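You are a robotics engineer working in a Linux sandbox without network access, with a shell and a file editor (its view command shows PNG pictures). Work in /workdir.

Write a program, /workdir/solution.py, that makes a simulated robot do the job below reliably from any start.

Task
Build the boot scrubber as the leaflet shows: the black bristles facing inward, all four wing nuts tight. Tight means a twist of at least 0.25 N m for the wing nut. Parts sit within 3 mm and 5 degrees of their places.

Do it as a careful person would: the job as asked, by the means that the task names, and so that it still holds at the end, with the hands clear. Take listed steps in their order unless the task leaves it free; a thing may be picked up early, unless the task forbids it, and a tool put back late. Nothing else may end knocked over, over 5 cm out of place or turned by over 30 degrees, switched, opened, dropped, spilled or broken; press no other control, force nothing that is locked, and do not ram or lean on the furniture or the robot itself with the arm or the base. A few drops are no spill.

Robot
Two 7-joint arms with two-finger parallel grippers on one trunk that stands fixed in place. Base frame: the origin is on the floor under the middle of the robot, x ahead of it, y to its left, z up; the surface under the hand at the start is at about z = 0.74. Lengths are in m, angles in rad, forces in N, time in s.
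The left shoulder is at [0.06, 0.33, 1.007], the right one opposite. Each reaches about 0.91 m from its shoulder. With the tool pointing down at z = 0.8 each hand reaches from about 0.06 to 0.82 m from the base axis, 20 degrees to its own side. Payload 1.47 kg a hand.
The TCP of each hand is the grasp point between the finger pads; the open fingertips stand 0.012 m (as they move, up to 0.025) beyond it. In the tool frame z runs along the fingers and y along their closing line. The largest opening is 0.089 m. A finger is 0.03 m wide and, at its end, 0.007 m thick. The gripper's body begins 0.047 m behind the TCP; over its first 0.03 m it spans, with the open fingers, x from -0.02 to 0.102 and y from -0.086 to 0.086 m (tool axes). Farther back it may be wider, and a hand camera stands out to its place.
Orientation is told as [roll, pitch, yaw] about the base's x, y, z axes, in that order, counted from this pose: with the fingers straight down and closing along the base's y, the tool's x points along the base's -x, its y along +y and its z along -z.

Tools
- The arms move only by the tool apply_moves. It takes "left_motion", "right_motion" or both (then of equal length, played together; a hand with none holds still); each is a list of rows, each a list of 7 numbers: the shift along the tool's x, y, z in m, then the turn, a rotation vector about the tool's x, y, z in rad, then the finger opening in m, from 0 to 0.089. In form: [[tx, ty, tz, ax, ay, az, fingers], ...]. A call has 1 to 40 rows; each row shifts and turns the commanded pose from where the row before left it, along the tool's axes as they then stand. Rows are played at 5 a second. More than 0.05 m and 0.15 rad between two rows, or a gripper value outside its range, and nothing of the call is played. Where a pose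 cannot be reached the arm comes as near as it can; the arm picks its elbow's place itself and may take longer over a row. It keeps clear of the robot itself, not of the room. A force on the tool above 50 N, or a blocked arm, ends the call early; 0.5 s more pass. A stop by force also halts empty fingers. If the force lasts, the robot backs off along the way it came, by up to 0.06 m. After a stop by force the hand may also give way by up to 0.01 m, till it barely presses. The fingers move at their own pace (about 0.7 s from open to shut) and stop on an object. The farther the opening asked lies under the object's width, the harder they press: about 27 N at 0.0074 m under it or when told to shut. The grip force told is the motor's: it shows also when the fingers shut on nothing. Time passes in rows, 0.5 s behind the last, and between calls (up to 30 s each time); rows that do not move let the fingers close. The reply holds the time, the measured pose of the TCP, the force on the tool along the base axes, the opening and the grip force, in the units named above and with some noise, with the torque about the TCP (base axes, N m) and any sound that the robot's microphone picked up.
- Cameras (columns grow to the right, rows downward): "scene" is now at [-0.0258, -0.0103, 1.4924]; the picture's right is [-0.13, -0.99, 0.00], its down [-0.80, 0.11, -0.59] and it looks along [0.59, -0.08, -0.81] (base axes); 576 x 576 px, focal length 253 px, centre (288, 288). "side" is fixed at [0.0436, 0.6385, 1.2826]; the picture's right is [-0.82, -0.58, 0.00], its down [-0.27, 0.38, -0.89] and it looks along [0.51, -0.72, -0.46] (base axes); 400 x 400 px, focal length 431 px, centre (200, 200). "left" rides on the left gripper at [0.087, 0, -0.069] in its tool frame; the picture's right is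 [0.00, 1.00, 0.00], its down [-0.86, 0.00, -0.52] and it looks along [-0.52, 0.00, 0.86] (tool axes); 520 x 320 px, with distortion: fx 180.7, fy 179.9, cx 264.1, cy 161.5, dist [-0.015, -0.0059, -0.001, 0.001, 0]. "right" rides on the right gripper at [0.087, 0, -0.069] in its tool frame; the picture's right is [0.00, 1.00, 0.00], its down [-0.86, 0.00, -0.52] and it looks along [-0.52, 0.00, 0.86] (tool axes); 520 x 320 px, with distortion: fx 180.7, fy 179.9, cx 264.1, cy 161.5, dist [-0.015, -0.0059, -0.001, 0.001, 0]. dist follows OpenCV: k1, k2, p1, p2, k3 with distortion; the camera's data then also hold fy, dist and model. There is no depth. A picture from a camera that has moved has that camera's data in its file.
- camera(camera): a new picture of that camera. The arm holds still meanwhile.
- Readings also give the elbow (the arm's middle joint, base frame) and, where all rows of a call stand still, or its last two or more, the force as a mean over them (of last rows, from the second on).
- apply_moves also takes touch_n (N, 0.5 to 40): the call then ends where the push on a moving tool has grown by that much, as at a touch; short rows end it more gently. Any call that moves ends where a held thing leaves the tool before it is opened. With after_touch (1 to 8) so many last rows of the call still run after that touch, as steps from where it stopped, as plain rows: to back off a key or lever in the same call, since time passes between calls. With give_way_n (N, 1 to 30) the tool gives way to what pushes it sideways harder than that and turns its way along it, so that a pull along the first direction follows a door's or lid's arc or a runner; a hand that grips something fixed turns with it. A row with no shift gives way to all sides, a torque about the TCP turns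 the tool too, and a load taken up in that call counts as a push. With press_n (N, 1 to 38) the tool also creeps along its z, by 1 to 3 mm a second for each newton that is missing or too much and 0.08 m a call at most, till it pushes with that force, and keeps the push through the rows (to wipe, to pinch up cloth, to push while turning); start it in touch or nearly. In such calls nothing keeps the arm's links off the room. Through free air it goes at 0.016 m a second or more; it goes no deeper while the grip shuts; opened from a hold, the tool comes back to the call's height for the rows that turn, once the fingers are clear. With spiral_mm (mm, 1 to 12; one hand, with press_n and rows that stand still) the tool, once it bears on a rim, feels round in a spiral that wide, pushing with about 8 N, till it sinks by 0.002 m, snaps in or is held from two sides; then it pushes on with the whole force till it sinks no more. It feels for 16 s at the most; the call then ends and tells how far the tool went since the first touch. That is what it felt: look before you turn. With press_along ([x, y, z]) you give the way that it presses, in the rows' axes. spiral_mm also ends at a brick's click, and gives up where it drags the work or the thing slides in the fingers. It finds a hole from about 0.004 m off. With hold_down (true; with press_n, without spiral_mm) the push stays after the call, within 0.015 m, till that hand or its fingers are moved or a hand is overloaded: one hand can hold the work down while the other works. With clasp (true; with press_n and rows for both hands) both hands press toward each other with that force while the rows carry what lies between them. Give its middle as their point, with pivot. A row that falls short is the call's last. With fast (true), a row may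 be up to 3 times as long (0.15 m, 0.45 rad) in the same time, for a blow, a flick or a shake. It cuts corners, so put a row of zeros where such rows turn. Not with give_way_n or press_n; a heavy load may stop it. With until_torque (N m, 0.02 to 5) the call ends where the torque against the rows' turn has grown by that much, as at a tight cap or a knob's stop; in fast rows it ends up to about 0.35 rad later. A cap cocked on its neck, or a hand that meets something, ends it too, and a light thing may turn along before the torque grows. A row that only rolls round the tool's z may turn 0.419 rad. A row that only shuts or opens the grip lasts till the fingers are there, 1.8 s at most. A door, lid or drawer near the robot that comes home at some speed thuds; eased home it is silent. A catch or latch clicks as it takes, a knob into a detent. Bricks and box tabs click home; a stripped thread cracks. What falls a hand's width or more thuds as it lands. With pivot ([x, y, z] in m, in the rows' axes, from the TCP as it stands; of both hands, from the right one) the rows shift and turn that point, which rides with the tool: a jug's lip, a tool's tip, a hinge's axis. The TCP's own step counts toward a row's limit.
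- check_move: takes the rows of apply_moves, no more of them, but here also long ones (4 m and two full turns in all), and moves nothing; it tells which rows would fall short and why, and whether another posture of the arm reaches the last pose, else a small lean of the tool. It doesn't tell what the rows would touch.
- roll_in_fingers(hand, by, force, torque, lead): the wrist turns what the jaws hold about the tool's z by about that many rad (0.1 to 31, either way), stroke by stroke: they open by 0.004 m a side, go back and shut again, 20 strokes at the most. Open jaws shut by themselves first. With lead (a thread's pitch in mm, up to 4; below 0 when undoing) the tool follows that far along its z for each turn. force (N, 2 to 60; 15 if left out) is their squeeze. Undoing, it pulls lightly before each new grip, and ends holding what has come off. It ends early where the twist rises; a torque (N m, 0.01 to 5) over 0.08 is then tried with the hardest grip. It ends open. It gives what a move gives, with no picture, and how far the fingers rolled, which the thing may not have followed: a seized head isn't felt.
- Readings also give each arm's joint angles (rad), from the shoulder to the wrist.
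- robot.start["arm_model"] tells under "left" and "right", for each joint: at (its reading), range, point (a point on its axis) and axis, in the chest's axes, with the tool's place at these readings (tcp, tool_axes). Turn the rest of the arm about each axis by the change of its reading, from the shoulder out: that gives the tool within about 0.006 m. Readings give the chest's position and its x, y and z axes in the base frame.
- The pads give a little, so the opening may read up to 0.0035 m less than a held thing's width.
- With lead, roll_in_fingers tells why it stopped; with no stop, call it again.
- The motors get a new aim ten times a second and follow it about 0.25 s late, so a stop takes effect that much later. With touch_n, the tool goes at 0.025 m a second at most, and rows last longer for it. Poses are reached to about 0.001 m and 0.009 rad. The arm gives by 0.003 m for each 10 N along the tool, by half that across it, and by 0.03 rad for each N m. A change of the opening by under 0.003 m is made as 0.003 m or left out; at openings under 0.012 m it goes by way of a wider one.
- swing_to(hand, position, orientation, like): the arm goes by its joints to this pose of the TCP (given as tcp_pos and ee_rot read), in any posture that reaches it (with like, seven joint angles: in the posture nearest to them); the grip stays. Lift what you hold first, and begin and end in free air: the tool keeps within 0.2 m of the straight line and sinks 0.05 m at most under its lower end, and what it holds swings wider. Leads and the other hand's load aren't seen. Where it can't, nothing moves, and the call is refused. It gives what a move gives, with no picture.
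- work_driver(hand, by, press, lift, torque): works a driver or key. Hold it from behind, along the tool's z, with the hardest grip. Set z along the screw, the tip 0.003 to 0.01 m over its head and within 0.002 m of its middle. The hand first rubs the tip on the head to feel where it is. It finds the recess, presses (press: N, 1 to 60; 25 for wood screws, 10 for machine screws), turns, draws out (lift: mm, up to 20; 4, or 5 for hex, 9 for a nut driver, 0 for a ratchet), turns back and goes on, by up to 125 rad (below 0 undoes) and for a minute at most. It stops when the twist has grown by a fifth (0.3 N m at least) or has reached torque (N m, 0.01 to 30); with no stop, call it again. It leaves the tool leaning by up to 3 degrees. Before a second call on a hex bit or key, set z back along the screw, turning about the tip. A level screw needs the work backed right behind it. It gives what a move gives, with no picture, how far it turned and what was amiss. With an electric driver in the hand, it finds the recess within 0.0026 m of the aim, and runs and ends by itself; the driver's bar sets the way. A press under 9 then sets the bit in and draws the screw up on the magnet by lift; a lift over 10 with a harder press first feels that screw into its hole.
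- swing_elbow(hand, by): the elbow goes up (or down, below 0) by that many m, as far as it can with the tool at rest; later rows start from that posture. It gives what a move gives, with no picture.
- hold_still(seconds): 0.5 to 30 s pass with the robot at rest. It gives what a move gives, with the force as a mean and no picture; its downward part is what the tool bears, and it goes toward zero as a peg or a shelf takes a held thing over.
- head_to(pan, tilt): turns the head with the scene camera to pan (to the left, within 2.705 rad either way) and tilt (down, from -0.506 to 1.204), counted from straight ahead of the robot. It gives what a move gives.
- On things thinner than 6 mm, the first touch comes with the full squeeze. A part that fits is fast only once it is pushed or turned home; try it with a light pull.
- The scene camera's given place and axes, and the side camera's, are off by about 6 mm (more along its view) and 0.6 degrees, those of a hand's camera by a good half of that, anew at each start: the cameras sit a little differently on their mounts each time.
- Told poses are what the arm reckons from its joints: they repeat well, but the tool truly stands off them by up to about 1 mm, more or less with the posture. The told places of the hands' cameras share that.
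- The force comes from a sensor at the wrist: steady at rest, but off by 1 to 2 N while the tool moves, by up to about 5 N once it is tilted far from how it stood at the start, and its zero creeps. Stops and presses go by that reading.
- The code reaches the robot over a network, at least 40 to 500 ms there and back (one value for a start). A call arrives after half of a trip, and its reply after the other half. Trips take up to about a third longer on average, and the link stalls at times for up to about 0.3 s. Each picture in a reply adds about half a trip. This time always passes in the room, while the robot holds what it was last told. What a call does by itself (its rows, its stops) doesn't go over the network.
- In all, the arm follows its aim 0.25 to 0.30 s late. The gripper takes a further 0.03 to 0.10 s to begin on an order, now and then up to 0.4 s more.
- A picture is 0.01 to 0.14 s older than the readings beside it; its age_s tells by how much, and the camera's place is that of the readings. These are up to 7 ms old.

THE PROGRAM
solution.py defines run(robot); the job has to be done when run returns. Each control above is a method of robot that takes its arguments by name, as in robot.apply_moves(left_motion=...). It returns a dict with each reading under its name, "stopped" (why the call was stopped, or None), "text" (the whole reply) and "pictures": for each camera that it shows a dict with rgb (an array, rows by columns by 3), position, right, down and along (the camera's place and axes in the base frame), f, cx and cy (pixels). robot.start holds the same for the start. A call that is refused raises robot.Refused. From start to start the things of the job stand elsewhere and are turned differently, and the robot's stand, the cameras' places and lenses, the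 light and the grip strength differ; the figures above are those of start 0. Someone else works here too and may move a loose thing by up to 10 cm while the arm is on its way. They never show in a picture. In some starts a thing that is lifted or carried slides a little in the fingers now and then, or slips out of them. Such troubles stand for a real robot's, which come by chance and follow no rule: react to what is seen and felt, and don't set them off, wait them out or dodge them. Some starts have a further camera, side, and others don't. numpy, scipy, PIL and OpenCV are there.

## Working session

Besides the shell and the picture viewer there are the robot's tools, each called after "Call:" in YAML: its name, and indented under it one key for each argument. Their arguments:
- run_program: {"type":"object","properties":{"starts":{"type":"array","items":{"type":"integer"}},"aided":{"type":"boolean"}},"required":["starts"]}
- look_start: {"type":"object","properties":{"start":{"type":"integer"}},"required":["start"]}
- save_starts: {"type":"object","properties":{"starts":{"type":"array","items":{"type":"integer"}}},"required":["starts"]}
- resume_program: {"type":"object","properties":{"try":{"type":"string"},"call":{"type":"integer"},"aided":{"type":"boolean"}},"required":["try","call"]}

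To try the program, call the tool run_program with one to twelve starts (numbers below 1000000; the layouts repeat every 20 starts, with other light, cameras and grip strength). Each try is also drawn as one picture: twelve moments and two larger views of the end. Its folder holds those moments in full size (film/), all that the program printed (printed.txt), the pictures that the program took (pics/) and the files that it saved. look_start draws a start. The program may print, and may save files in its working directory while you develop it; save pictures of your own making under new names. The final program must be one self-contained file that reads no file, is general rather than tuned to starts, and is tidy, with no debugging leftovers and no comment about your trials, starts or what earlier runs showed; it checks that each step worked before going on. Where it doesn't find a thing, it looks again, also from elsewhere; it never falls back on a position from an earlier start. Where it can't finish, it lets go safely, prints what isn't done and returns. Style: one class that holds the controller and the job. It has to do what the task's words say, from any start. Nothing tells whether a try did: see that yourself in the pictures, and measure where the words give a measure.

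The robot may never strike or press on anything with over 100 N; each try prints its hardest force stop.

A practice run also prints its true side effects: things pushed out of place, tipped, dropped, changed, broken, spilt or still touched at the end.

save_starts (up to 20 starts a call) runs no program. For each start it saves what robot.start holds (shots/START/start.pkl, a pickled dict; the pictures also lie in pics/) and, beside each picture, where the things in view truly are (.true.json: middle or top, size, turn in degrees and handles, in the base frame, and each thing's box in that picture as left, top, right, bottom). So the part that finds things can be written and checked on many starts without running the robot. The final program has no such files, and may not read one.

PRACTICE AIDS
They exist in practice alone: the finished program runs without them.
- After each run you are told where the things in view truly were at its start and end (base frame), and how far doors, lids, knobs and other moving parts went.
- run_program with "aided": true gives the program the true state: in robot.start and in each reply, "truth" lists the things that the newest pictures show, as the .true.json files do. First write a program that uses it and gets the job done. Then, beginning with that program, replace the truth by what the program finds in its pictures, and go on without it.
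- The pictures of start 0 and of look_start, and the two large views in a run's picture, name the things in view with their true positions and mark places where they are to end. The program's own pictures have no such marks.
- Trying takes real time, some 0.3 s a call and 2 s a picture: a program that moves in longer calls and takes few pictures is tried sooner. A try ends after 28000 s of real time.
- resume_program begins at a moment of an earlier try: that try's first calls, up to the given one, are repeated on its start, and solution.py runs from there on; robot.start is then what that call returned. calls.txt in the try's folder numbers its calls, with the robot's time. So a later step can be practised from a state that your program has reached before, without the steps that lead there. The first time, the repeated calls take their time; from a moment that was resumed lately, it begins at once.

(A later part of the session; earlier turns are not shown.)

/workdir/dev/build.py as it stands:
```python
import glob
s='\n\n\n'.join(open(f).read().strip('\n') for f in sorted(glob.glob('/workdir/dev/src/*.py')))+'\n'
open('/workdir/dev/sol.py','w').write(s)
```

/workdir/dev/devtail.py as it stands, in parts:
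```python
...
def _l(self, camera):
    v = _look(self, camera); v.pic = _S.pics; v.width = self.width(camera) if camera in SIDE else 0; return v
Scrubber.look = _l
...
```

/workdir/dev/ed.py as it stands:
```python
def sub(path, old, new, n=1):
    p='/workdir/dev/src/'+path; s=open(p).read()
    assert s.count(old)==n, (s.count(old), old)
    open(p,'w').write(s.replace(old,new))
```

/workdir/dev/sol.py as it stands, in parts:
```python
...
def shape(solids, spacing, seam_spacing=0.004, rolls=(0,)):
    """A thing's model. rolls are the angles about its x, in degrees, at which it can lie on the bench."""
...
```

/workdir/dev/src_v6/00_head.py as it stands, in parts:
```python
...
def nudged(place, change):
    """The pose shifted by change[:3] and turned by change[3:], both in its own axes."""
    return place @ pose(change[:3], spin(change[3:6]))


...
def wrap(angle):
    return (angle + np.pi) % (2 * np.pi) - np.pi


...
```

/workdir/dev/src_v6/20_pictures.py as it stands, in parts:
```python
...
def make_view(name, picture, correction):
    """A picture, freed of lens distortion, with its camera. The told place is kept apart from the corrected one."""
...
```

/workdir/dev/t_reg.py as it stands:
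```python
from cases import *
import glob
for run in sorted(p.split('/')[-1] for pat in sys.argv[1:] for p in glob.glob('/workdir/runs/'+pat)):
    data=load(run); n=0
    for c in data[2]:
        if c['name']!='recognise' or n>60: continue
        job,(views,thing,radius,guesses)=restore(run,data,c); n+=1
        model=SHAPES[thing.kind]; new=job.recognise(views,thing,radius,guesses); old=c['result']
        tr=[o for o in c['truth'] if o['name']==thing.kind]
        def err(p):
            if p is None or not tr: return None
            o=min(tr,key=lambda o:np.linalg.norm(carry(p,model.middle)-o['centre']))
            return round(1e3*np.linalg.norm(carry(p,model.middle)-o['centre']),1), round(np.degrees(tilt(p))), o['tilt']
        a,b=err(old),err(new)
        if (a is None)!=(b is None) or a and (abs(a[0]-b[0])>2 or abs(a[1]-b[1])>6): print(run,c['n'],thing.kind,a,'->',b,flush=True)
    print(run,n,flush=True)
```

```bash
cd /workdir/dev; sed -n 900,1330p sol.py
```

```text
    def play(self, hand, rows, **options):
        """Plays the rows; gives the reason if they were cut short."""
        self.parked.discard(hand)
        for first in range(0, len(rows), 40):
            reply = self.call("apply_moves", **{hand + "_motion": rows[first:first + 40]}, **options)
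            if reply["stopped"] or SHORT in reply["text"]:
                return reply["stopped"] or SHORT
        return None

    def follow(self, hand, poses, opening, **options):
        return self.play(hand, rows_through(self.tool(hand), [*poses, poses[-1]], opening), **options)

    def glide(self, hand, goal, opening, step=0.02, **options):
        return self.follow(hand, line(self.tool(hand), goal, step), opening, **options)

    def settle(self, hand, goal, opening):
        """Works off what is left between the tool and the goal."""
        for _ in range(2):
            distance, angle = gap(self.tool(hand), goal)
            if distance < 0.001 and angle < 0.011 or self.glide(hand, goal, opening):
                return

    def fingers(self, hand, *openings):
        self.play(hand, [[0, 0, 0, 0, 0, 0, float(np.clip(opening, 0, 0.089))] for opening in openings])

    def can_follow(self, hand, goals):
        """Whether the arm can pass through these poses."""
        self.take_turn(hand)
        poses = [self.tool(hand)]
        for goal in goals:
            *way, last = route(hand, poses[-1], goal, 0.35, 1.2)
            poses += [*(within_reach(hand, point) for point in way), last]
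        rows = rows_through(poses[0], poses[1:], self.width(hand), np.inf)
        try:
            return "short" not in self.robot.check_move(**{hand + "_motion": rows})["text"]
        except self.robot.Refused:
            return False

    def cloud(self, without=None):
        """Points of all that a hand has to keep clear of."""
        return np.vstack([cloud_of([thing for thing in self.things if thing is not without]), fence(self.bench)])

    def travel(self, hand, goal, opening, held=None):
        """Goes up, across and down to the goal, high enough to clear everything with the hand and what it holds.
        Tells whether it got there."""
        start, cloud = self.tool(hand), self.cloud(held) if self.things else np.zeros((0, 3))
        solids = hand_solids(round(1000 * (self.width(hand) if held else max(opening, self.width(hand)))))

        def room(tool):
            loads = [shifted(tool @ held.hold, -UP * sag) for sag in (0, 0.02)] if held else []
            rooms = [room_for(SHAPES[held.kind].hull, load, cloud) for load in loads]
            return min([room_for(solids, tool, cloud[::2]), *rooms])

        for height in np.arange(min(start[2, 3], goal[2, 3]), 1.16, 0.012):
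            over = [within_reach(hand, shifted(end, UP * max(height - end[2, 3], 0))) for end in (start, goal)]
            if all(room(within_reach(hand, tool)) > 0.016 for tool in [over[0], *route(hand, *over, 0.04, 0.4)]):
                break
        poses = [start]
        for corner in (*over, goal):
            if max(gap(poses[-1], corner)) > 0.0005:
                *way, last = route(hand, poses[-1], corner, 0.035 if held else 0.045, 0.13)
                poses += [*(within_reach(hand, tool) for tool in way), last]
        poses = poses[1:] or [goal]
        while poses and self.follow(hand, poses, opening) == SHORT:
            poses = poses[np.argmin([np.dot(gap(self.tool(hand), tool), (1, 0.2)) for tool in poses]) + 1:]
        if not held:
            self.raise_elbow(hand)
        return np.all(np.less(gap(self.tool(hand), goal), (0.02, 0.2)))

    def raise_elbow(self, hand):
        """Left to itself the elbow sinks outward, toward walls and the ends of the joints' ranges."""
        elbow, wrist = self.readings[hand + "_elbow"] - shoulder(hand), arm_terms(hand, self.tool(hand)).wrist
        if abs(unit(np.cross(wrist, elbow))[2]) > 0.4:
            self.call("swing_elbow", hand=hand, by=0.3)

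    def park(self, hand):
        """Draws the hand back and up, then swings the arm aside."""
        if hand in self.parked:
            return
        arm, aside = arm_terms(hand, self.tool(hand)), upright_tool(hand, (0.24, 0.48 * SIDE[hand], 1.05), 0.9)
        ahead = spin(UP * np.clip(np.arcsin(arm.outward[1]), -0.45, 0.45))[:, 0]
        self.travel(hand, upright_tool(hand, shoulder(hand) + 0.38 * ahead, np.clip(arm.twist, 0.6, 5.4)), 0.06)
        try:
            self.call("swing_to", hand=hand, position=aside[:3, 3].tolist(), like=list(PARKED),
                      orientation=Rotation.from_matrix(aside[:3, :3] @ HAND_DOWN).as_euler("xyz").tolist())
        except self.robot.Refused:
            self.travel(hand, aside, 0.06)
        self.parked.add(hand)

    def take_turn(self, hand):
        self.park(OTHER[hand])

    # ------------------------------------------------------------ seeing

    def look(self, camera):
        view = make_view(camera, self.robot.camera(camera=camera)["pictures"][camera], self.corrections[camera])
        if camera in SIDE:
            mask_hand(view, self.tool(camera), self.width(camera))
        return view

    def look_at_bench(self, tilt_down=0.95):
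        for hand in sorted(SIDE, key=lambda hand: -SIDE[hand] * self.tool(hand)[1, 3]):
            self.park(hand)
        self.call("head_to", pan=0.0, tilt=tilt_down)
        return self.look("scene")

    def viewpoint(self, hand, point, twist):
        """The hand's pose as near above the point, and as near to that twist, as reach and room allow."""
        twists, cloud = sorted(np.arange(0.4, 5.7, 0.4), key=lambda other: abs(other - twist)), self.cloud()
        for rise, twist in itertools.product(np.arange(0, 0.25, 0.03), twists[:5]):
            tool = within_reach(hand, upright_tool(hand, point + UP * rise, twist))
            if room_for(hand_solids(70), tool, cloud) > 0.02:
                break
        return tool

    def look_from(self, hand, tool):
        self.take_turn(hand)
        self.travel(hand, tool, 0.07)
        return self.look(hand)

    def look_round(self, hand, thing, height):
        """Pictures of the thing's place from two sides, with as little as possible in the way."""
        point, now = middle_of(thing), arm_terms(hand, self.tool(hand)).twist
        far = np.linalg.norm(within_reach(hand, upright_tool(hand, point + UP * height, now))[:2, 3] - point[:2]) > 0.03
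        marks = point + 0.012 * spin(np.outer(np.arange(4) * np.pi / 2, UP))[:, 0]
        solids = [moved(solid, other.place) for other in self.things if other is not thing
                  and np.linalg.norm(middle_of(other) - point) < 0.3 for solid in SHAPES[other.kind].solids]

        @functools.cache
        def stand(twist, side):
            aside = upright_tool(hand, point, twist)[:3, 1] * 0.03 * side
            tool = self.viewpoint(hand, point + aside + UP * height, twist)
            return tool, hidden(marks, carry(tool, CAMERA), solids).mean()

        best = Record(cost=np.inf)
        pairs = [(abs(one - (0.6 if far else now)) / (2 if far else 8) + abs(two - 3) / 50, one, two)
                 for one in np.arange(0.6, 5.6, 0.4) for two in (one + 1.4, one - 1.4) if 0.3 < two < 5.7]
        for (cost, one, two), side in itertools.product(sorted(pairs), (1, -1)):
            if cost >= best.cost:
                break
            tools, covered = zip(stand(one, side), stand(two, -side))
            best = min(best, Record(cost=cost + 2 * sum(covered), tools=tools), key=lambda pair: pair.cost)
        return [self.look_from(hand, tool) for tool in best.tools]

    def floors_near(self, point, others, loose):
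        """Heights at which something near that point could rest."""
        tops = [thing.place[2, 3] + TOPS[thing.kind] for thing in others if thing.kind in TOPS
                and np.linalg.norm(cloud_of([thing])[:, :2] - point[:2], axis=1).min() < 0.05]
        if loose and others:
            cloud = cloud_of(others)
            near = cloud[(np.linalg.norm(cloud[:, :2] - point[:2], axis=1) < 0.09) & (cloud[:, 2] < TABLE + 0.11), 2]
            tops += [*self.rng.choice(near, 6)] if len(near) else []
        return np.array([TABLE] * max(len(tops), 1) + tops)

    def add_thing(self, kind, place):
        self.things.append(
            Record(kind=kind, place=right_way_up(kind, place), seat=None, hand=None, hold=None, failures=0))
        return self.things[-1]

    def loose(self, kind):
        return [thing for thing in self.things if thing.kind == kind and thing.seat is None]

    def forget(self, things):
        self.things = [thing for thing in self.things if not any(thing is other for other in things)]

    def spot(self, views, kinds, loose=False):
        """Notes where things of these kinds seem to be, the most convincing first."""
        kinds = list(kinds)
        while kinds:
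            finds = {kind: locate(views, SHAPES[kind], np.array([0.55, 0, TABLE + 0.02]), 0.9, self.bench, self.things,
                                  self.rng, [TABLE + 0.004 * (kind == "mud bar")], loose)
                     for kind in dict.fromkeys(kinds)}
            finds = {kind: find for kind, find in finds.items() if find and find.quality > 0.5}
            if not finds:
                return
            kind = max(finds, key=lambda kind: finds[kind].quality)
            self.add_thing(kind, finds[kind].place)
            kinds.remove(kind)

    def views_of_frame(self, hand):
        middle = middle_of(self.frame) * (1, 1, 0)
        stops = [(0.5, -0.09, 0.06, 0.93), (1.8, -0.02, -0.09, 0.98), (3.1, 0.0, 0.0, 0.91), (4.4, -0.08, -0.03, 0.91),
                 (5.6, -0.03, 0.09, 0.99)]
        return [self.look_from(hand, self.viewpoint(hand, middle + (x, y * SIDE[hand], z), twist))
                for twist, x, y, z in stops]

    def guess_frame(self, views, model):
        """The two poses, half a turn apart, in which the views may show the frame."""
        others = [thing for thing in self.things if thing is not self.frame and thing.seat is None]
        find = locate(views, model, middle_of(self.frame), 0.3, self.bench, others, self.rng, [TABLE])
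        return [find.place, find.place @ flat(-0.0252, 0, 0, np.pi)] if find else []

    def measure_frame(self, hand, known):
        """Measures the bare frame from several sides, and with it how the hand's camera sits on its mount."""
        views, model = self.views_of_frame(hand), SHAPES["frame"]
        shift, turn = (0.002, 0.005) if known else (0.01, 0.05)
        fits = [fit_edges(views, model, guess, [shift, shift, 0.0004, 0.001, 0.001, turn], (12, 8, 5, 3, 2, 1.5),
                          mount=(self.corrections[hand], [0.004, 0.004, 0.006, 0.008, 0.008, 0.008]))
                for guess in ([self.frame.place] if known else self.guess_frame(views, model))]
        place, support, correction = max(fits, key=lambda fit: fit[1], default=(None, 0, None))
        self.frame_sure = support >= 0.6
        if self.frame_sure:
            self.frame.place, self.corrections[hand] = place, correction
        return self.frame_sure

    def find_frame(self):
        """Looks for the frame, with all that is mounted on it, after it was not seen in its place."""
        back, nearer = inverse(self.frame.place), self.nearer_hand(middle_of(self.frame))
        model = shape([moved(solid, back @ thing.place) for thing in self.things
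                       if thing is self.frame or thing.seat is not None for solid in SHAPES[thing.kind].solids], 0.02)
        for camera in (nearer, OTHER[nearer], "scene", nearer):
            views = self.views_of_frame(camera) if camera in SIDE else [self.look_at_bench()]
            fits = [fit_edges(views, model, guess, [0.01, 0.01, 0, 0, 0, 0.05], (12, 8, 5, 3, 1.5))
                    for guess in (self.frame.place, *self.guess_frame(views, model))]
            place, support, _ = max(fits, key=lambda fit: fit[1])
            if support > 0.45:
                self.move_frame(place)
                self.frame_sure = camera in SIDE and self.track_frame(views)
            if self.frame_sure:
                return
        raise RuntimeError("the frame is not where it was")

    def move_frame(self, place):
        for thing in self.things:
            if thing.seat is not None:
                thing.place = place @ inverse(self.frame.place) @ thing.place
        self.frame.place = place

    def survey(self):
        """Finds the bench and all that is on it, and sets the three cameras right by the frame."""
        for tilt_down in (0.95, 0.85, 1.05):
            view = self.look_at_bench(tilt_down)
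            self.bench, self.things = find_bench(view), []
            if not self.bench:
                continue
            self.spot([view], ["leaflet"])
            self.spot([view], ["frame"])
            self.frame = next(iter(self.loose("frame")), None)
            if self.frame and self.measure_frame("left", False) and self.measure_frame("right", True):
                break
        else:
            raise RuntimeError("the frame was not found")
        view = self.look_at_bench(tilt_down)
        _, _, self.corrections["scene"] = fit_edges(
            [view], SHAPES["frame"], self.frame.place, np.zeros(6), (12, 8, 5, 3, 1.5),
            mount=(np.zeros(6), [0.006, 0.006, 0.012, 0.012, 0.012, 0.012]))
        self.bench, self.things = find_bench(view) or self.bench, [self.frame]
        if (place := find_hand_brush(view)) is not None:
            self.add_thing("hand brush", place)
        for kinds in (["leaflet"], ["sole brush", "side brush"] * 2, ["peg board"], ["rest with bar"]):
            self.spot([view], kinds)
        for rest in self.loose("rest with bar"):
            rest.kind = "rest"
            self.add_thing("mud bar", shifted(rest.place, UP * 0.004))
        self.spot([view], ["wing nut"] * 4)

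    def recognise(self, views, thing, radius, guesses):
        """The pose in which the close views show the thing, within that radius of its believed place, if they do."""
        kind, model, near = thing.kind, SHAPES[thing.kind], middle_of(thing)
        others = [other for other in self.things if other is not thing]
        screens = [other for other in others if other.kind not in ("leaflet", "wing nut")]
        taken = self.ruled_out + [middle_of(other) for other in others if other.kind == kind and other.seat is not None]
        step, clues = model.size[0] / 40 + 0.002, [evidence(view, model, self.bench, others) for view in views]

        def fitted(guess):
            plumb = np.abs(guess[2, :3]) > 0.9998
            loose = not plumb.any()
            spread = np.r_[np.where(plumb, 0.002, step + 0.001 * loose), np.where(plumb, 0.1, 0.15 * loose)]
            place, support, _ = fit_edges(views, model, guess, spread, (7, 4, 2.5, 1.5), screens, in_sight=0.45)
            middle = carry(place, model.middle)
            away = np.linalg.norm(middle - near)
            sunk = TABLE - 0.003 - carry(place, model.corners)[:, 2].min()
            support -= 0.45 * max(-0.3 - likeness(clues, model, place), 0)      # bristles bear out any outline
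            support *= all(np.linalg.norm(middle - point) > 0.015 for point in taken)
            merit = support - 0.07 * loose - 1.5 * away - 20 * max(sunk, 0)
            return Record(kind=kind, place=place, support=support, merit=merit)

        fits, tried = [fit for fit in map(fitted, guesses) if fit.support > 0.6], []
        for _ in range(3):
            finds = [locate(views, model, near, radius, self.bench, others + tried, self.rng,
                            self.floors_near(near, others, loose), loose) for loose in (False, True)]
            fresh = [fitted(find.place) for find in finds if find and find.quality > 0.4]
            best = max(fits + fresh, key=lambda fit: fit.merit, default=None)
            if best and best.support > 0.5:
                rivals = [best.place @ pose((x, 0, 0)) for x in (-1.5 * step, 1.5 * step)]
                rivals += [level for level in [laid_flat(kind, best.place)] if gap(level, best.place)[0] < 0.008]
                best = max([best, *map(fitted, rivals)], key=lambda fit: fit.merit + 0.02 * (fit is best))
                return right_way_up(kind, best.place)
            if not fresh:
                break
            tried.append(max(fresh, key=lambda fit: fit.merit))
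        return None

    def nearer_hand(self, point):
        return min(SIDE, key=lambda hand: np.linalg.norm(point - shoulder(hand)))

    def inspect(self, thing, hand=None):
        """Looks closely where the thing should be, and round it. Tells whether it is there, and notes how it lies."""
        point = middle_of(thing)
        if not hand or arm_terms(hand, upright_tool(hand, point, 3)).outward[0] < 0.42:     # too far across the body
            hand = self.nearer_hand(point)
        seen = self.look_for(thing, hand, 0.05)
        if seen and np.linalg.norm(middle_of(thing) - point) < 0.07:
            return True
        seen = seen or self.look_for(thing, hand, 0.16)
        return seen and self.look_for(thing, self.nearer_hand(middle_of(thing)), 0.04)

    def look_for(self, thing, hand, radius):
        point, length = middle_of(thing), SHAPES[thing.kind].size[0]
        views = self.look_round(hand, thing, 0.02 + 0.6 * radius + 0.35 * length)
        guesses = [thing.place]
        for other in self.loose("peg board") + self.loose("rest"):
            if np.linalg.norm(middle_of(other) - point) < 0.17:
                self.track(other, views, 0.02)
        if np.linalg.norm(point - middle_of(self.frame)) < 0.17:
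            self.frame_sure = self.track_frame(views)
            seats = [self.frame.place @ local for seat in self.free_seats(thing.kind)
                     for local in PARTS[thing.kind].seats[seat]]
            guesses += [seat for seat in seats if gap(seat, thing.place)[0] < 0.04 and gap(seat, thing.place)[1] < 1.6]
        place = self.recognise(views, thing, radius + length / 3, guesses)
        if place is not None:
            thing.place = place
            thing.failures *= np.linalg.norm(middle_of(thing) - point) < 0.04
            self.forget([other for other in self.loose(thing.kind) if other is not thing
                         and np.linalg.norm(middle_of(other) - middle_of(thing)) < 0.02])
        return place is not None

    def searches(self, kind):
        """Ever more thorough looks for a loose part: from the head, then from close by all over the bench."""
        for shift in (0, 0.07):
            self.spot([self.look_at_bench()], [kind] * 2, loose=bool(shift))
            yield
            grid = [np.array([x + shift, y + shift, TABLE])
                    for x in (0.29, 0.47, 0.65) for y in np.arange(-0.7, 0.7, 0.2)]
            first = self.nearer_hand(self.last_seen)
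            grid.sort(key=lambda point: np.linalg.norm(point - self.last_seen) + (self.nearer_hand(point) != first))
            for point in (point for point in grid if inside_bench(self.bench, point) > -0.03):
                thing = self.add_thing(kind, pose(point))
                if not self.look_for(thing, self.nearer_hand(point), 0.16):
                    self.forget([thing])
                yield
            self.ruled_out = []

    def find(self, kind, latest):
        """A loose part of that kind, seen from close by: the one that was handled last, if it is still about."""
        if latest:
            if self.inspect(latest, latest.hand):
                return latest
            self.forget([latest])
            self.spot([self.look_at_bench()], [kind], loose=True)
        for _ in itertools.chain([None], self.searches(kind)):
            while self.loose(kind):
                plans = [(self.plan_mounting(thing, False), thing) for thing in self.loose(kind)]
                plan, thing = min(plans, key=lambda pair: pair[0].cost if pair[0] else np.inf)
                if self.inspect(thing, plan and plan.hand):
                    return thing
                self.forget([thing])
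        raise RuntimeError(f"no loose {kind} was found")

    def track(self, thing, views, limit=0.008):
        """Follows small shifts of a lying thing in new pictures. Tells whether it is still there."""
        level = np.abs(thing.place[2, :3])
        spread = np.r_[0.003 * (1 - level) + 0.0003, 0.05 * level + 0.003]
        if thing.kind == "mud bar":     # its ends hardly show from above
            spread[0] = 0.0002
        screens = [other for other in self.things if other is not thing and other.kind not in ("leaflet", "wing nut")]
        place, support, _ = fit_edges(views, SHAPES[thing.kind], thing.place, spread, (900 * limit, 7, 3, 1.5), screens)
        if support < 0.5 or gap(place, thing.place)[0] > limit:
            return False
        thing.place = place
        return True

    def measure_hold(self, hand, thing, view):
        """Measures how the thing sits in the fingers, where it may have slid or swung. Tells whether it is seen."""
        if abs(self.width(hand) - thing.width) > 0.004:
            return False
        tool, model = self.tool(hand), SHAPES[thing.kind]
        held, closing = tool @ thing.hold, np.abs(thing.hold[1, :3])
        if thing.kind == "mud bar" and closing[1] > 0.9:        # edge-on, only its place across the fingers shows
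            thing.place = fit_edges([view], model, held, [0, 0.0005, 0, 0, 0, 0.003])[0]
            thing.hold = inverse(tool) @ thing.place
            return True
        pinch = tool @ pose((0, 0, fingertip(thing.width) - 0.008))

        def merit(fit):
            return fit[1] - 3 * gap(fit[0], held)[0]

        steady = np.r_[0.0002 + 0.003 * np.abs(held[2, :3]), np.full(3, 0.002)]
        fits = [fit_edges([view], model, shifted(held, -UP * sag), steady, (8, 4, 2.5, 1.5))[:2]
                for sag in (0, 0.006, 0.012, 0.019, -0.005)]
        if max(fits, key=merit)[1] < 0.75:
            free = np.r_[0.003 - 0.0027 * closing, 0.004 + 0.04 * closing]
            for shift, sag, swung in itertools.product((0, 0.008, -0.008, 0.02, -0.02), (0, 0.009, 0.02),
                                                       (0, 0.1, -0.1, 0.25, -0.25)):
                guess = pinch @ pose((shift, 0, sag), spin((0, swung, 0))) @ inverse(pinch) @ held
                place, support, _ = fit_edges([view], model, guess, free, (10, 5, 2.5, 1.5))
                fits.append((place, support - 0.15))
        place, support = max(fits, key=merit)
        if support < 0.45:
            return False
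        thing.place, thing.hold = place, inverse(tool) @ place
        return True

    def track_frame(self, views):
        """Follows small shifts of the frame in new pictures. Tells whether it is still there."""
        screens, best = [thing for thing in self.things if thing.kind in PARTS], (None, 0)
        changes = itertools.product((0, 0.008, -0.008), (0, 0.008, -0.008), (0, 0.05, -0.05))
        for x, y, yaw in sorted(changes, key=np.count_nonzero):
            fit = fit_edges(views, SHAPES["frame"], self.frame.place @ flat(x, y, 0, yaw),
                            [0.002, 0.002, 0, 0, 0, 0.006], (6, 3, 1.5), screens)
            best = max(best, fit, key=lambda fit: fit[1])
            if best[1] > 0.68:
                break
        if best[1] > 0.5:
            self.move_frame(best[0])
        return best[1] > 0.5

    # ------------------------------------------------------------ choosing grasps

    def free_seats(self, kind):
        taken = [thing.seat for thing in self.things if thing.kind == kind]
        return [seat for seat in range(len(PARTS[kind].seats)) if seat not in taken]

    def cheapest(self, thing, follow_up, check=True, ways=grasps):
        """The cheapest grasp together with what follow_up makes of it: a record with a cost and poses, or None."""
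        cloud, sequels, best = self.cloud(thing), {}, Record(cost=np.inf)
        cloud = cloud[np.linalg.norm(cloud - middle_of(thing), axis=1) < 0.35]
        options = [(grasp.cost + strain(hand, grasp.tool), hand, grasp) for grasp in ways(thing) for hand in SIDE]
        for cost, hand, grasp in sorted(options, key=lambda option: option[0]):
            key = hand, grasp.hold.tobytes()
            if cost >= best.cost or sequels.get(key, True) is None:
```

```bash
cd /workdir/dev; sed -n 1330,1772p sol.py
```

```text
            if cost >= best.cost or sequels.get(key, True) is None:
                continue
            cost += crowding(grasp.tool, grasp.opening, cloud)
            cost += sum(1.5 for miss in self.misses if np.all(np.less(gap(miss, grasp.tool), (0.0025, 0.1))))
            if cost < best.cost and key not in sequels:
                sequels[key] = follow_up(hand, grasp)
            if cost < best.cost and sequels[key] and cost + sequels[key].cost < best.cost and (
                    not check or self.can_follow(hand, [grasp.tool, *sequels[key].poses])):
                best = Record(**{**vars(sequels[key]), "cost": cost + sequels[key].cost}, hand=hand, grasp=grasp)
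        return best if best.cost < np.inf else None

    def seatings(self, thing):
        """A function that tells how a hand with a given grasp on the thing best puts it on a free seat."""
        part, cloud = PARTS[thing.kind], self.cloud(thing)
        seats = {hand: [seat for seat in self.free_seats(thing.kind) if self.serves(hand, thing.kind, seat, cloud)]
                 for hand in SIDE}

        def seating(hand, grasp):
            if grasp.axis != part.axes[0] or tilt(FLIP @ grasp.hold) > 0.55:
                return None
            options = []
            for seat, local in ((seat, local) for seat in seats[hand] for local in part.seats[seat]):
                tool = self.frame.place @ local @ inverse(grasp.hold)
                over = shifted(tool, UP * (part.entry + 0.004))
                cost = max(strain(hand, tool), strain(hand, over)) + 2 * gap(tool, grasp.tool)[0]
                cost += 0.1 * abs(arm_terms(hand, tool).twist - arm_terms(hand, grasp.tool).twist)
                options.append(Record(cost=cost, seat=seat, local=local, poses=[over, tool], onward=None))
            return roomiest(options, grasp.width + part.slack, cloud)

        return seating

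    def free_spots(self, thing):
        """Well spread points of the bench with room all round, each with a cost, the nearest first."""
        cloud = self.cloud(thing)
        spots = np.array(list(itertools.product(np.arange(0.25, 0.72, 0.025), np.arange(-0.6, 0.6, 0.025), [TABLE])))
        room = KDTree(cloud[cloud[:, 2] < TABLE + 0.1, :2]).query(spots[:, :2])[0]
        room = np.minimum(room, inside_bench(self.bench, spots)) - SHAPES[thing.kind].size[0] / 2
        costs = 3 * np.linalg.norm(spots - middle_of(thing), axis=1) + 60 * np.maximum(0.045 - room, 0)
        chosen = []
        for k in np.argsort(costs):
            if room[k] > 0.012 and all(np.linalg.norm(spots[k] - spot) > 0.06 for _, spot in chosen):
                chosen.append((costs[k], spots[k]))
        return chosen

    def landings(self, thing, as_it_lies=False):
        """Likewise for setting it down: upright or nearer to that, else in the open; if it is upright or is to stay
        as it lies, for a hand that can mount it."""
        part, cloud, model = PARTS[thing.kind], self.cloud(thing), SHAPES[thing.kind]
        spots, now = self.free_spots(thing), np.degrees(tilt(thing.place))
        attitudes = [(angle / 25 + 4 * (angle > 60), spin((sign * np.radians(angle), 0, 0)))
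                     for angle in part.landings if angle < now - 25 or not angle for sign in (1, -1)[:1 + bool(angle)]]
        if as_it_lies:
            attitudes = [(0, thing.place[:3, :3])]
        elif now > 8 and thing.kind != "wing nut" or thing.hold is not None:
            attitudes.append((20, thing.place[:3, :3]))
        if now < 8 or as_it_lies or thing.hold is not None:
            hands = {hand for hand in SIDE for seat in self.free_seats(thing.kind)
                     if self.serves(hand, thing.kind, seat, cloud)}
            spots = [(cost, spot) for cost, spot in spots if np.linalg.norm(spot - middle_of(thing)) > 0.05 and any(
                strain(hand, upright_tool(hand, spot + UP * 0.1, 3)) < 0.5 for hand in hands)]

        def landing(hand, grasp):
            opening, options = grasp.width + part.slack, []
            fingers = carry(inverse(grasp.hold), hand_points(opening))
            for cost, attitude in attitudes:
                foot = (model.corners @ attitude[2]).min()
                drop = max(foot - (fingers @ attitude[2]).min() + 0.001, 0)
                tool = pose(UP * (drop - foot) - attitude @ model.middle * (1, 1, 0), attitude) @ inverse(grasp.hold)
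                if drop < 0.008 and tool[2, 2] < -0.42:
                    options += [Record(cost=cost + 200 * drop + far + strain(hand, goal), seat=None, onward=None,
                                       poses=[shifted(goal, UP * 0.02), goal])
                                for far, spot in spots[:24] for yaw in np.arange(12) * np.pi / 6
                                for goal in [flat(*spot, yaw) @ tool]]
            return roomiest(options, opening, cloud)

        return landing

    def passings(self, thing):
        """Likewise for passing a long part that lies on its side to the other hand, which takes it the right way."""
        part, seating = PARTS[thing.kind], self.seatings(thing)
        takings = [grasp for grasp in grasps(Record(kind=thing.kind, place=np.eye(4)))
                   if grasp.axis == part.axes[0] and grasp.tool[2, 2] < -0.999 and grasp.opening > grasp.width + 0.02]

        def passing(hand, grasp):
            options = []
            for yaw, taking in itertools.product(BOTH_WAYS, takings):
                tool = pose(MEETING, spin((-SIDE[hand] * np.pi / 4, 0, 0)) @ spin(UP * yaw) @ HAND_DOWN)
                taker = tool @ grasp.hold @ inverse(taking.hold)
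                cost = taking.cost + strain(hand, tool) + strain(OTHER[hand], taker)
                if cost == np.inf or taker[2, 2] > -0.55:
                    continue
                giver = carry(tool, hand_points(grasp.opening))
                room = room_for(hand_solids(round(1000 * taking.opening)), taker, giver)
                if room > 0.018:
                    cost += 150 * (0.03 - room) + 4 * (not seating(OTHER[hand], taking))
                    options.append(Record(cost=cost, seat=None, poses=[tool], onward=taking))
            return min(options, key=lambda option: option.cost, default=None)

        return passing

    def plan_mounting(self, thing, check=True):
        return self.cheapest(thing, self.seatings(thing), check)

    def plan_detour(self, thing):
        """What to do with a part that cannot be put on a seat the way it lies."""
        on_its_side = thing.kind != "wing nut" and abs(thing.place[2, 2]) < 0.5
        return on_its_side and self.cheapest(thing, self.passings(thing)) or self.cheapest(thing, self.landings(thing))

    def plan_scoop(self, thing):
        """How to bring a nut out into the open, whichever way up."""
        return self.cheapest(thing, self.landings(thing, True), ways=scoops) if thing.kind == "wing nut" else None

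    def plan_move(self, thing):
        """The next move for a loose part. After a failed grasp it is first tried in another way."""
        if thing.failures >= 6:
            return None
        planners = [self.plan_scoop] * (thing.failures % 2) + [self.plan_mounting, self.plan_detour, self.plan_scoop]
        return next(filter(None, (planner(thing) for planner in planners)), None)

    def serves(self, hand, kind, seat, cloud):
        """Whether the hand can work at that seat."""
        if kind == "wing nut":
            return self.stroke_end(hand, seat, cloud) is not None
        over = (self.frame.place @ PARTS[kind].seats[seat][0])[:3, 3] + UP * 0.08
        return arm_terms(hand, upright_tool(hand, over, 3)).radius < 0.73

    def spanner_point(self, seat):
        """Where the TCP is while the fingers turn the nut on that stud."""
        return (self.frame.place @ PARTS["wing nut"].seats[seat][0])[:3, 3] + UP * (0.006 - THREAD + fingertip(SPANNER))

    def stroke_end(self, hand, seat, cloud):
        """The wrist's twist at the end of a tightening half turn on that stud, if the hand can make one."""
        point = self.spanner_point(seat)
        if strain(hand, upright_tool(hand, point + UP * 0.02, 3)) == np.inf:
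            return None
        tall = cloud[cloud[:, 2] > point[2] + 0.01]
        twists = 0.3 + np.arange(14) * np.pi / 8
        costs = [crowding(upright_tool(hand, point, twist), CLEAR, tall) for twist in twists]
        cost, low = min((max(costs[k:k + 9]) + 0.1 * abs(k - 3), twists[k]) for k in range(6))
        return low + np.pi * (hand == "right") if cost < np.inf else None

    # ------------------------------------------------------------ handling

    def pick(self, thing, plan):
        """Takes the thing as planned and lifts it. Tells whether it is held, and how is known."""
        hand, grasp = plan.hand, plan.grasp
        relative = inverse(thing.place) @ grasp.tool
        top = carry(inverse(grasp.tool) @ thing.place, SHAPES[thing.kind].corners)[:, 2].min()
        back = pose((0, 0, top - fingertip(grasp.opening) - 0.018))
        self.take_turn(hand)
        if not (self.travel(hand, within_reach(hand, grasp.tool @ back), grasp.opening)
                and self.track(thing, [self.look(hand)])):
            return False
        goal = thing.place @ relative
        near = goal @ pose((0, 0, back[2, 3] + 0.012))
        self.glide(hand, near, grasp.opening, touch_n=6)
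        self.settle(hand, near, grasp.opening)
        growth = fingertip(grasp.width) - fingertip(grasp.opening)      # the fingers get longer as they shut
        if grasp.low:
            touched = self.glide(hand, goal @ pose((0, 0, growth + 0.004)), grasp.opening, 0.005, touch_n=4)
        else:
            touched = self.glide(hand, goal, grasp.opening, 0.01, touch_n=6)
        short = (inverse(self.tool(hand)) @ goal)[2, 3]
        astray = np.abs(thing.place[2, :3]).max() < 0.985 and thing.kind != "wing nut"
        if touched and short > max(0.004, (grasp.bite - 0.01) * astray):
            self.glide(hand, within_reach(hand, goal @ back), grasp.opening)
            return False
        if grasp.low or touched and astray:
            goal = goal @ pose((0, 0, -0.0006 - max(short + growth, 0)))
        self.settle(hand, goal, grasp.opening)
        gently = np.arange(grasp.opening - 0.004, max(grasp.width - 0.008, 0.012), -0.004)
        self.fingers(hand, *(gently if grasp.low else ()), 0)           # on the bench a finger may ride up on it
        thing.hold = squared(inverse(self.tool(hand)) @ thing.place, grasp.axis, grasp.width) if astray else grasp.hold
        thing.width = grasp.width
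        thing.taken_at = None if astray or np.linalg.norm(middle_of(thing) - middle_of(self.frame)) < 0.14 else goal
        scooped = grasp.axis is None and self.width(hand) > 0.003
        if scooped or abs(self.width(hand) - grasp.width) < 0.004 + 0.2 * grasp.width * astray:
            thing.width = self.width(hand)
            self.glide(hand, within_reach(hand, shifted(self.tool(hand), UP * 0.02)), 0, 0.008)
            if self.width(hand) > 0.003 if scooped else self.measure_hold(hand, thing, self.look(hand)):
                return True
            if self.width(hand) > 0.002:
                self.glide(hand, goal, 0, 0.008, touch_n=5)
        self.let_go(hand, thing, grasp.opening)
        return False

    def let_go(self, hand, thing, opening):
        """Opens the fingers and draws them back along their length, clear of the thing."""
        self.fingers(hand, opening)
        tool = self.tool(hand)
        top = carry(inverse(tool) @ thing.place, SHAPES[thing.kind].corners)[:, 2].min()
        self.glide(hand, tool @ pose((0, 0, np.clip(top - fingertip(opening) - 0.008, -0.06, -0.01))), opening, 0.012)
        thing.hold = None

    def still_held(self, hand, thing):
        """Notes where the held thing is now. If it has slipped out, notes where it fell and tells so."""
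        thing.place = self.tool(hand) @ thing.hold
        if self.width(hand) < thing.width - 0.003:
            self.fingers(hand, 0)
        if self.width(hand) < 0.002:
            thing.place = shifted(thing.place, UP * (TABLE - thing.place[2, 3]))
            thing.hold = None
        return thing.hold is not None

    def way_round(self, hand, thing, goal):
        """Stops that lead a nut round the frame, where it could be fetched again if it fell."""
        start, back, twist = self.tool(hand), inverse(self.frame.place), arm_terms(hand, goal).twist
        posts = [within_reach(hand, upright_tool(hand, carry(self.frame.place, np.array([x, y, 0.17])), twist))
                 for x in (-0.145, 0.125) for y in (-0.135, 0.135)]
        posts = [post for post in posts if crowding(post, thing.width, self.cloud(thing)) < 0.5]

        def cost(stops):
            corners = carry(back, np.array([start, *stops, goal])[:, :3, 3])[:, :2]
            inside = (abs(np.linspace(corners[:-1], corners[1:], 40) + (0.01, 0)) < (0.12, 0.1)).all(2).mean(0)
            lengths = np.linalg.norm(np.diff(corners, axis=0), axis=1)
            margins = [min(inside_bench(self.bench, stop[:3, 3]), spare_reach(stop[:3, 3])) for stop in stops]
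            return lengths @ (1 + 8 * inside) + 3 * sum(max(0.11 - margin, 0) for margin in margins)

        return min((stops for count in range(3) for stops in itertools.permutations(posts, count)), key=cost)

    def carry_to(self, hand, thing, goal):
        """Takes the held thing to where the tool is at that pose. Tells whether it got there, still held."""
        for stop in [*(self.way_round(hand, thing, goal) if thing.kind == "wing nut" else ()), goal]:
            arrived = self.travel(hand, within_reach(hand, stop), 0, thing)
            if not self.still_held(hand, thing):
                return False
        return arrived

    def set_down(self, hand, thing, goal):
        """Brings the held thing to where the tool is at that pose, lowers it until it stands and lets go."""
        if self.carry_to(hand, thing, shifted(goal, UP * 0.035)):
            self.glide(hand, shifted(goal, UP * 0.012), 0, 0.005, touch_n=4)
            self.sink(hand, self.tool(hand)[2, 3] - goal[2, 3] + 0.002, 4)
            if self.still_held(hand, thing):
                self.let_go(hand, thing, self.width(hand) + PARTS[thing.kind].slack)

    def pass_on(self, thing, plan):
        """Holds the part out to the other hand. Gives that hand's plan, if it has got the part and can mount it."""
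        giver, taker, taking = plan.hand, OTHER[plan.hand], plan.onward
        if not self.carry_to(giver, thing, plan.poses[-1]) or not self.measure_hold(giver, thing, self.look(giver)):
            return None
        goal = thing.place @ inverse(taking.hold)
        self.travel(taker, goal @ pose((0, 0, -0.08)), taking.opening)
        self.glide(taker, goal, taking.opening, 0.008, touch_n=5)
        if gap(self.tool(taker), goal)[0] < 0.004:
            self.fingers(taker, 0)
        taken = abs(self.width(taker) - taking.width) < 0.004
        free, opening = (giver, plan.grasp.opening) if taken else (taker, taking.opening)
        self.fingers(free, opening)
        self.glide(free, self.tool(free) @ pose((0, 0, -0.08)), opening)
        self.park(free)
        if not taken:
            return None
        thing.hand, thing.hold, thing.width = taker, taking.hold, self.width(taker)
        thing.taken_at, seating = None, self.seatings(thing)(taker, taking)
        return Record(**vars(seating), hand=taker) if seating and self.can_follow(taker, seating.poses) else None

    def sink(self, hand, depth, force):
        """Lowers what the hand holds straight down, slowly, until it meets that force."""
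        start, depths = self.tool(hand), np.arange(0.001, max(depth, 0) + 0.0015, 0.001)
        self.follow(hand, [shifted(start, -UP * z) for z in depths], 0, touch_n=force)

    def wiggle(self, hand):
        """Leans lightly on what the held part has met and stirs it, so that it slips off a rim."""
        start, steps = self.tool(hand), np.arange(1, 27)
        radii = np.minimum(0.0004 + 0.00006 * steps, 0.0006 * (26 - steps))
        poses = [pose(start[:3, 3] + radius * spin(UP * 0.8 * k)[0] - UP * min(0.0003 * k, 0.001 + 0.00004 * k),
                      spin(UP * 8 * radius * np.sin(1.3 * k)) @ start[:3, :3]) for k, radius in zip(steps, radii)]
        self.follow(hand, poses, 0, touch_n=15)

    def lower(self, hand, goal):
        """Lowers the held part toward the goal, wiggling where it catches. Gives the height that is left."""
        last = np.inf
        while True:
            self.sink(hand, self.tool(hand)[2, 3] - goal[2, 3] + 0.001, 4)
            height = self.tool(hand)[2, 3] - goal[2, 3]
            if height < 0.002 or height > last - 0.004 or self.width(hand) < 0.002:
                return height
            self.wiggle(hand)
            last = height

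    def insert(self, thing, plan):
        """Puts the held part on its seat, looking at part and frame before each try. Tells whether it went on."""
        hand, part = plan.hand, PARTS[thing.kind]
        height = part.entry + 0.003
        over = self.frame.place @ shifted(plan.local, UP * (height + 0.03))
        if not self.carry_to(hand, thing, over @ inverse(thing.hold)):
            return False
        for attempt in range(7):
            view = self.look(hand)
            if not self.still_held(hand, thing) or not self.measure_hold(hand, thing, view):
                return False
            self.frame_sure = self.track_frame([view])
            if not self.frame_sure:
                return False
            aside = pose(0.0007 * np.sqrt(max(attempt - 2, 0)) * spin(UP * 2.4 * attempt)[0])
            goal = self.frame.place @ plan.local @ aside @ inverse(thing.hold)
            if not attempt:
                self.glide(hand, shifted(goal, UP * (height + 0.003)), 0, 0.008, touch_n=5)
                continue
            self.glide(hand, shifted(goal, UP * height), 0)
            height = self.lower(hand, goal)
            if height < part.home:
                return self.still_held(hand, thing)
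            height = min(height + 0.006, part.entry + 0.003)
            self.glide(hand, shifted(self.tool(hand), UP * 0.007), 0)
        return False

    def seat_of(self, thing):
        """The free seat that the thing sits on, if any."""
        for seat in self.free_seats(thing.kind):
            for local in PARTS[thing.kind].seats[seat]:
                off = inverse(self.frame.place @ local) @ thing.place
                if thing.kind == "wing nut":
                    fits = -THREAD - 0.003 < off[2, 3] < 0.003 and tilt(off) < 0.2 and np.hypot(*off[:2, 3]) < 0.004
                else:
                    fits = -0.006 < off[2, 3] < 0.003 - 0.065 * abs(off[2, 0]) and gap(off, np.eye(4))[1] < 0.09
                if fits and abs(off[0, 3]) < 0.012 and abs(off[1, 3]) < 0.005:
                    return seat
        return None

    def twist_felt(self, hand):
        return self.call("hold_still", seconds=0.5)[hand + "_wrist_torque"][2]

    def turn(self, hand, angle, step, opening, **options):
        count = int(abs(angle) / step) + 1
        return self.play(hand, [[0, 0, 0, 0, 0, angle / count, opening]] * count, **options)

    def tighten(self, hand, thing):
        """Runs the nut down its stud in half turns, the fingers as a spanner on its wings. Gives the twist reached."""
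        end = self.stroke_end(hand, thing.seat, self.cloud(thing))
        point = self.spanner_point(thing.seat)

        def to_go():
            return SIDE[hand] * (arm_terms(hand, self.tool(hand)).twist - end)

        level = upright_tool(hand, point, end)
        left = (np.arctan2(*thing.place[1::-1, 0]) - np.arctan2(*level[1::-1, 0])) % np.pi
        start = upright_tool(hand, point, end + SIDE[hand] * left)
        self.take_turn(hand)
        self.travel(hand, shifted(start, UP * 0.03), CLEAR)
        self.glide(hand, start, CLEAR, 0.008, touch_n=5)
        twist = 0.0
        for stroke in range(20):
            self.settle(hand, upright_tool(hand, point, end + SIDE[hand] * to_go()), CLEAR)
            zero = self.readings[hand + "_wrist_torque"][2]
            self.fingers(hand, SPANNER)
            if twist > 0.15 or self.turn(hand, to_go(), 0.39 if stroke < 10 else 0.08, SPANNER, until_torque=0.12):
                for _ in range(30):
                    twist = self.twist_felt(hand) - zero
                    if twist >= TIGHT or to_go() < -0.2:
                        break
                    self.turn(hand, 0.04, 0.05, SPANNER)
            self.fingers(hand, CLEAR)
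            if twist >= TIGHT:
                break
            if to_go() < 0.1:
                self.turn(hand, -np.pi, 0.4, CLEAR)
        thing.place = self.tool(hand) @ flat(0, 0, 0.006 + fingertip(SPANNER), -0.55) @ FLIP
        self.glide(hand, within_reach(hand, shifted(self.tool(hand), UP * 0.03)), CLEAR)
        return twist

    # ------------------------------------------------------------ the job

    def mount(self, kind):
        """Puts one more part of that kind in its place."""
        thing, given_up = None, 0
        for _ in range(40):
            thing = self.find(kind, thing)
            if not self.frame_sure:
                self.find_frame()
            thing.seat = self.seat_of(thing)
            if thing.seat is not None and (kind != "wing nut" or self.fasten(thing)):
                return
            plan = self.plan_move(thing)
            if not plan:
                self.ruled_out.append(middle_of(thing))
                self.forget([thing])
                thing, given_up = None, given_up + 1
                if given_up == 6:
                    raise RuntimeError(f"a {kind} lies where no hand can take it")
                continue
            thing.hand, self.last_seen = plan.hand, middle_of(thing)
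            if not self.pick(thing, plan):
                self.misses.append(plan.grasp.tool)
                thing.failures += 1
                continue
            thing.failures = 0
            plan = self.pass_on(thing, plan) if plan.onward else plan
            if plan and plan.seat is None:
                self.set_down(plan.hand, thing, plan.poses[-1])
            elif plan and self.insert(thing, plan):
                self.let_go(plan.hand, thing, thing.width + PARTS[kind].slack)
            self.put_back(thing)
        raise RuntimeError(f"a {kind} would not go into its place")

    def put_back(self, thing):
        """Frees the hand: puts its part where it came from or, if that was no good place, down in the open."""
        if thing.hold is not None and thing.taken_at is not None:
            self.set_down(thing.hand, thing, thing.taken_at)
        if thing.hold is not None and (landing := self.landings(thing)(thing.hand, thing)):
            self.set_down(thing.hand, thing, landing.poses[-1])
        if thing.hold is not None:
            self.sink(thing.hand, carry(thing.place, SHAPES[thing.kind].corners)[:, 2].min() - TABLE, 4)
            self.let_go(thing.hand, thing, thing.width + PARTS[thing.kind].slack)

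    def fasten(self, thing):
        """Tightens a nut and looks whether it has come down on the brush. Tells whether it is tight."""
        seat, cloud = thing.seat, self.cloud(thing)
        hands = [hand for hand in (thing.hand, *SIDE) if hand and self.serves(hand, thing.kind, seat, cloud)]
        if not hands:
            raise RuntimeError("a wing nut is out of reach")
        for _ in range(3):
            tight = self.tighten(hands[0], thing) >= TIGHT
            thing.seat, run_down = None, thing.place
            seen = self.inspect(thing, hands[0]) and self.seat_of(thing) == seat
            high = seen and thing.place[2, 3] > run_down[2, 3] + 0.7 * THREAD
            if not tight and (high or not seen):
                return False
            thing.seat, thing.place = seat, thing.place if seen else run_down
            if tight and not high:
                return True
        self.undone.append("a wing nut does not both come down on its brush and get tight")
        return True

    def work(self):
        try:
            self.survey()
            for kind in PARTS:
                while self.free_seats(kind):
                    self.mount(kind)
        except (RuntimeError, self.robot.Refused) as trouble:
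            left = ", ".join(f"{len(self.free_seats(kind))} x {kind}" for kind in PARTS if self.free_seats(kind))
            self.undone += [str(trouble), f"still to be mounted: {left}"]
            for thing in self.things:
                self.put_back(thing)
        print(f"Not finished: {'; '.join(self.undone)}." if self.undone else "The boot scrubber is built.")
        for hand in SIDE:
            self.park(hand)


def run(robot):
    Scrubber(robot).work()
```

```bash
cd /workdir/dev; cat > unused.py <<'E'
import ast, collections, re
src=open('sol.py').read(); tree=ast.parse(src)
loads=collections.Counter(); attrs=collections.Counter()
for n in ast.walk(tree):
    if isinstance(n,ast.Name) and isinstance(n.ctx,ast.Load): loads[n.id]+=1
    if isinstance(n,ast.Attribute) and isinstance(n.ctx,ast.Load): attrs[n.attr]+=1
for n in tree.body:
    names=[]
    if isinstance(n,(ast.FunctionDef,ast.ClassDef)): names=[n.name]
    elif isinstance(n,ast.Assign): names=[x.id for t in n.targets for x in ast.walk(t) if isinstance(x,ast.Name)]
    elif isinstance(n,(ast.Import,ast.ImportFrom)): names=[(a.asname or a.name) for a in n.names]
    for x in names:
        if not loads[x]: print('unused top',x)
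    if isinstance(n,ast.ClassDef):
        for m in n.body:
            if isinstance(m,ast.FunctionDef) and not attrs[m.name]: print('unused method',m.name)
for f in ast.walk(tree):
    if isinstance(f,ast.FunctionDef):
        st={x.id for x in ast.walk(f) if isinstance(x,ast.Name) and isinstance(x.ctx,ast.Store)}|{a.arg for a in f.args.args}
        ld={x.id for x in ast.walk(f) if isinstance(x,ast.Name) and isinstance(x.ctx,ast.Load)}
        for x in st-ld-{'_','self'}: print('unused local',f.name,x)
kw={k.arg for c in ast.walk(tree) if isinstance(c,ast.Call) and getattr(c.func,'id','')=='Record' for k in c.keywords if k.arg}
kw|={n.attr for n in ast.walk(tree) if isinstance(n,ast.Attribute) and isinstance(n.ctx,ast.Store)}
print('unused fields',[k for k in kw if not attrs[k]])
print('long',[i+1 for i,l in enumerate(src.split('\n')) if len(l)>120])
E
python unused.py; cat /workdir/solution.py | head -3; ls /workdir; df -h /workdir | tail -1
```

```text
unused top wrap
unused method __init__
unused top run
unused fields ['name', 'mark']
long []
"""Builds the boot scrubber: sole brushes, mud bar, side brushes, then four wing nuts."""
import functools
import itertools
dev
pics
runs
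shots
solution.py
start0
view
/dev/vda        252G  6.3G   75G   8% /
```

```bash
cd /workdir/dev; cp -r src src_v7; grep -n "def wrap\|make_view\|mark=\|name=name" src/*.py; grep -ln "\.mark\b\|make_view\|wrap(" *.py | tr '\n' ' '; cat ed.py; cat mk.sh
```

```text
src/00_head.py:88:def wrap(angle):
src/20_pictures.py:3:def make_view(name, picture, correction):
src/20_pictures.py:14:    return Record(name=name, rgb=rgb, told=told, place=nudged(told, correction), focal=focal, centre=centre,
src/30_search.py:168:    return Record(place=places[best], mark=marks[best] / len(clues) * 1e6, quality=marks[best] / (areas[best] + 1e-9))
src/50_job.py:127:        view = make_view(camera, self.robot.camera(camera=camera)["pictures"][camera], self.corrections[camera])
cases.py devtail.py mlib.py sol.py t_cal.py t_col.py t_col2.py t_col3.py t_dim.py t_fing.py t_glob.py t_loc.py t_mf.py t_ov.py t_plan.py t_sc2.py t_scene.py tl.py x9.py def sub(path, old, new, n=1):
    p='/workdir/dev/src/'+path; s=open(p).read()
    assert s.count(old)==n, (s.count(old), old)
    open(p,'w').write(s.replace(old,new))
cd /workdir/dev; python build.py; cat sol.py devtail.py > ../solution.py; python -c "import ast;ast.parse(open('/workdir/solution.py').read())"
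```

```bash
cd /workdir/dev; grep -n "make_view\|\.mark\b\|wrap(" cases.py devtail.py mlib.py t_reg.py t_b1.py t_top.py t_low.py t_drop.py pv.py rf.py rc.py
python - <<'E'
from ed import sub
sub('00_head.py','''def wrap(angle):
    return (angle + np.pi) % (2 * np.pi) - np.pi


''','')
sub('20_pictures.py','def make_view(name, picture, correction):','def make_view(picture, correction):')
sub('20_pictures.py','''    return Record(name=name, rgb=rgb, told=told, place=nudged(told, correction), focal=focal, centre=centre,
                  tints=None, screens=[], blind=np.zeros(rgb.shape[:2], np.uint8))''','''    return Record(rgb=rgb, told=told, place=nudged(told, correction), focal=focal, centre=centre, tints=None,
                  screens=[], blind=np.zeros(rgb.shape[:2], np.uint8))''')
sub('30_search.py','Record(place=places[best], mark=marks[best] / len(clues) * 1e6, quality','Record(place=places[best], quality')
sub('50_job.py','make_view(camera, self.robot','make_view(self.robot')
E
sed -i 's/v = _look(self, camera); v.pic/v = _look(self, camera); v.name = camera; v.pic/' devtail.py; cat cases.py
```

```text
cases.py:16:    w=make_view(name,p,corr[name])
devtail.py:51:def _wrap(name):
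devtail.py:74:    if hasattr(Scrubber, _n): _wrap(_n)
mlib.py:6:def wrap(a): return (a+np.pi)%(2*np.pi)-np.pi
mlib.py:17:        return q+wrap(w-q)
mlib.py:32:        L=s.last; e=np.array(L[h+'_tcp_pos'])-b[:3]; ey=wrap(L[h+'_ee_rot'][2]-yaw); s.cmd[h]=b
import pickle,sys,copy,numpy as np
sys.path.insert(0,'/workdir/dev')
import sol
from sol import *
from PIL import Image
import pv
np.set_printoptions(precision=4,suppress=True,linewidth=200)
class Fake:
    Refused=type('R',(Exception,),{})
    def __init__(s,st): s.start=st
    def check_move(s,**k): return {'text':''}
def load(run): return pickle.load(open(f'/workdir/runs/{run}/rec.pkl','rb'))
def view_of(run,rec,v,corr):
    pics=[(a,b) for n,k,r in rec if isinstance(r,dict) for a,b in r['pictures'].items()]
    name,p=pics[v.pic-1]; F=pv.files(run); p=dict(p,rgb=np.array(Image.open(F[v.pic-1+len(F)-len(pics)]).convert('RGB')))
    w=make_view(name,p,corr[name])
    if v.tool is not None: mask_hand(w,v.tool,v.width)
    return w
def restore(run,data,c):
    st,rec,_=data; job=Scrubber(Fake(st)); job.readings=dict(c['read']); job.things=copy.deepcopy(c['things']); job.bench=c['bench']; job.corrections=c['corr']
    job.frame=next(t for t in job.things if t.kind=='frame'); job.frame_sure=True
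    def fix(x):
        if isinstance(x,Record) and hasattr(x,'pic'): return view_of(run,rec,x,c['corr'])
        if isinstance(x,Record) and hasattr(x,'kind'): return next((t for t in job.things if t.kind==x.kind and np.allclose(t.place,x.place)),x)
        if isinstance(x,list): return [fix(i) for i in x]
        return x
    return job,fix(c['args'])
def sh(x): return 'None' if x is None else f'<{x[0,3]:.4f} {x[1,3]:.4f} {x[2,3]:.4f} y{np.degrees(np.arctan2(x[1,0],x[0,0])):.0f} t{np.degrees(tilt(x)):.0f}>'
```

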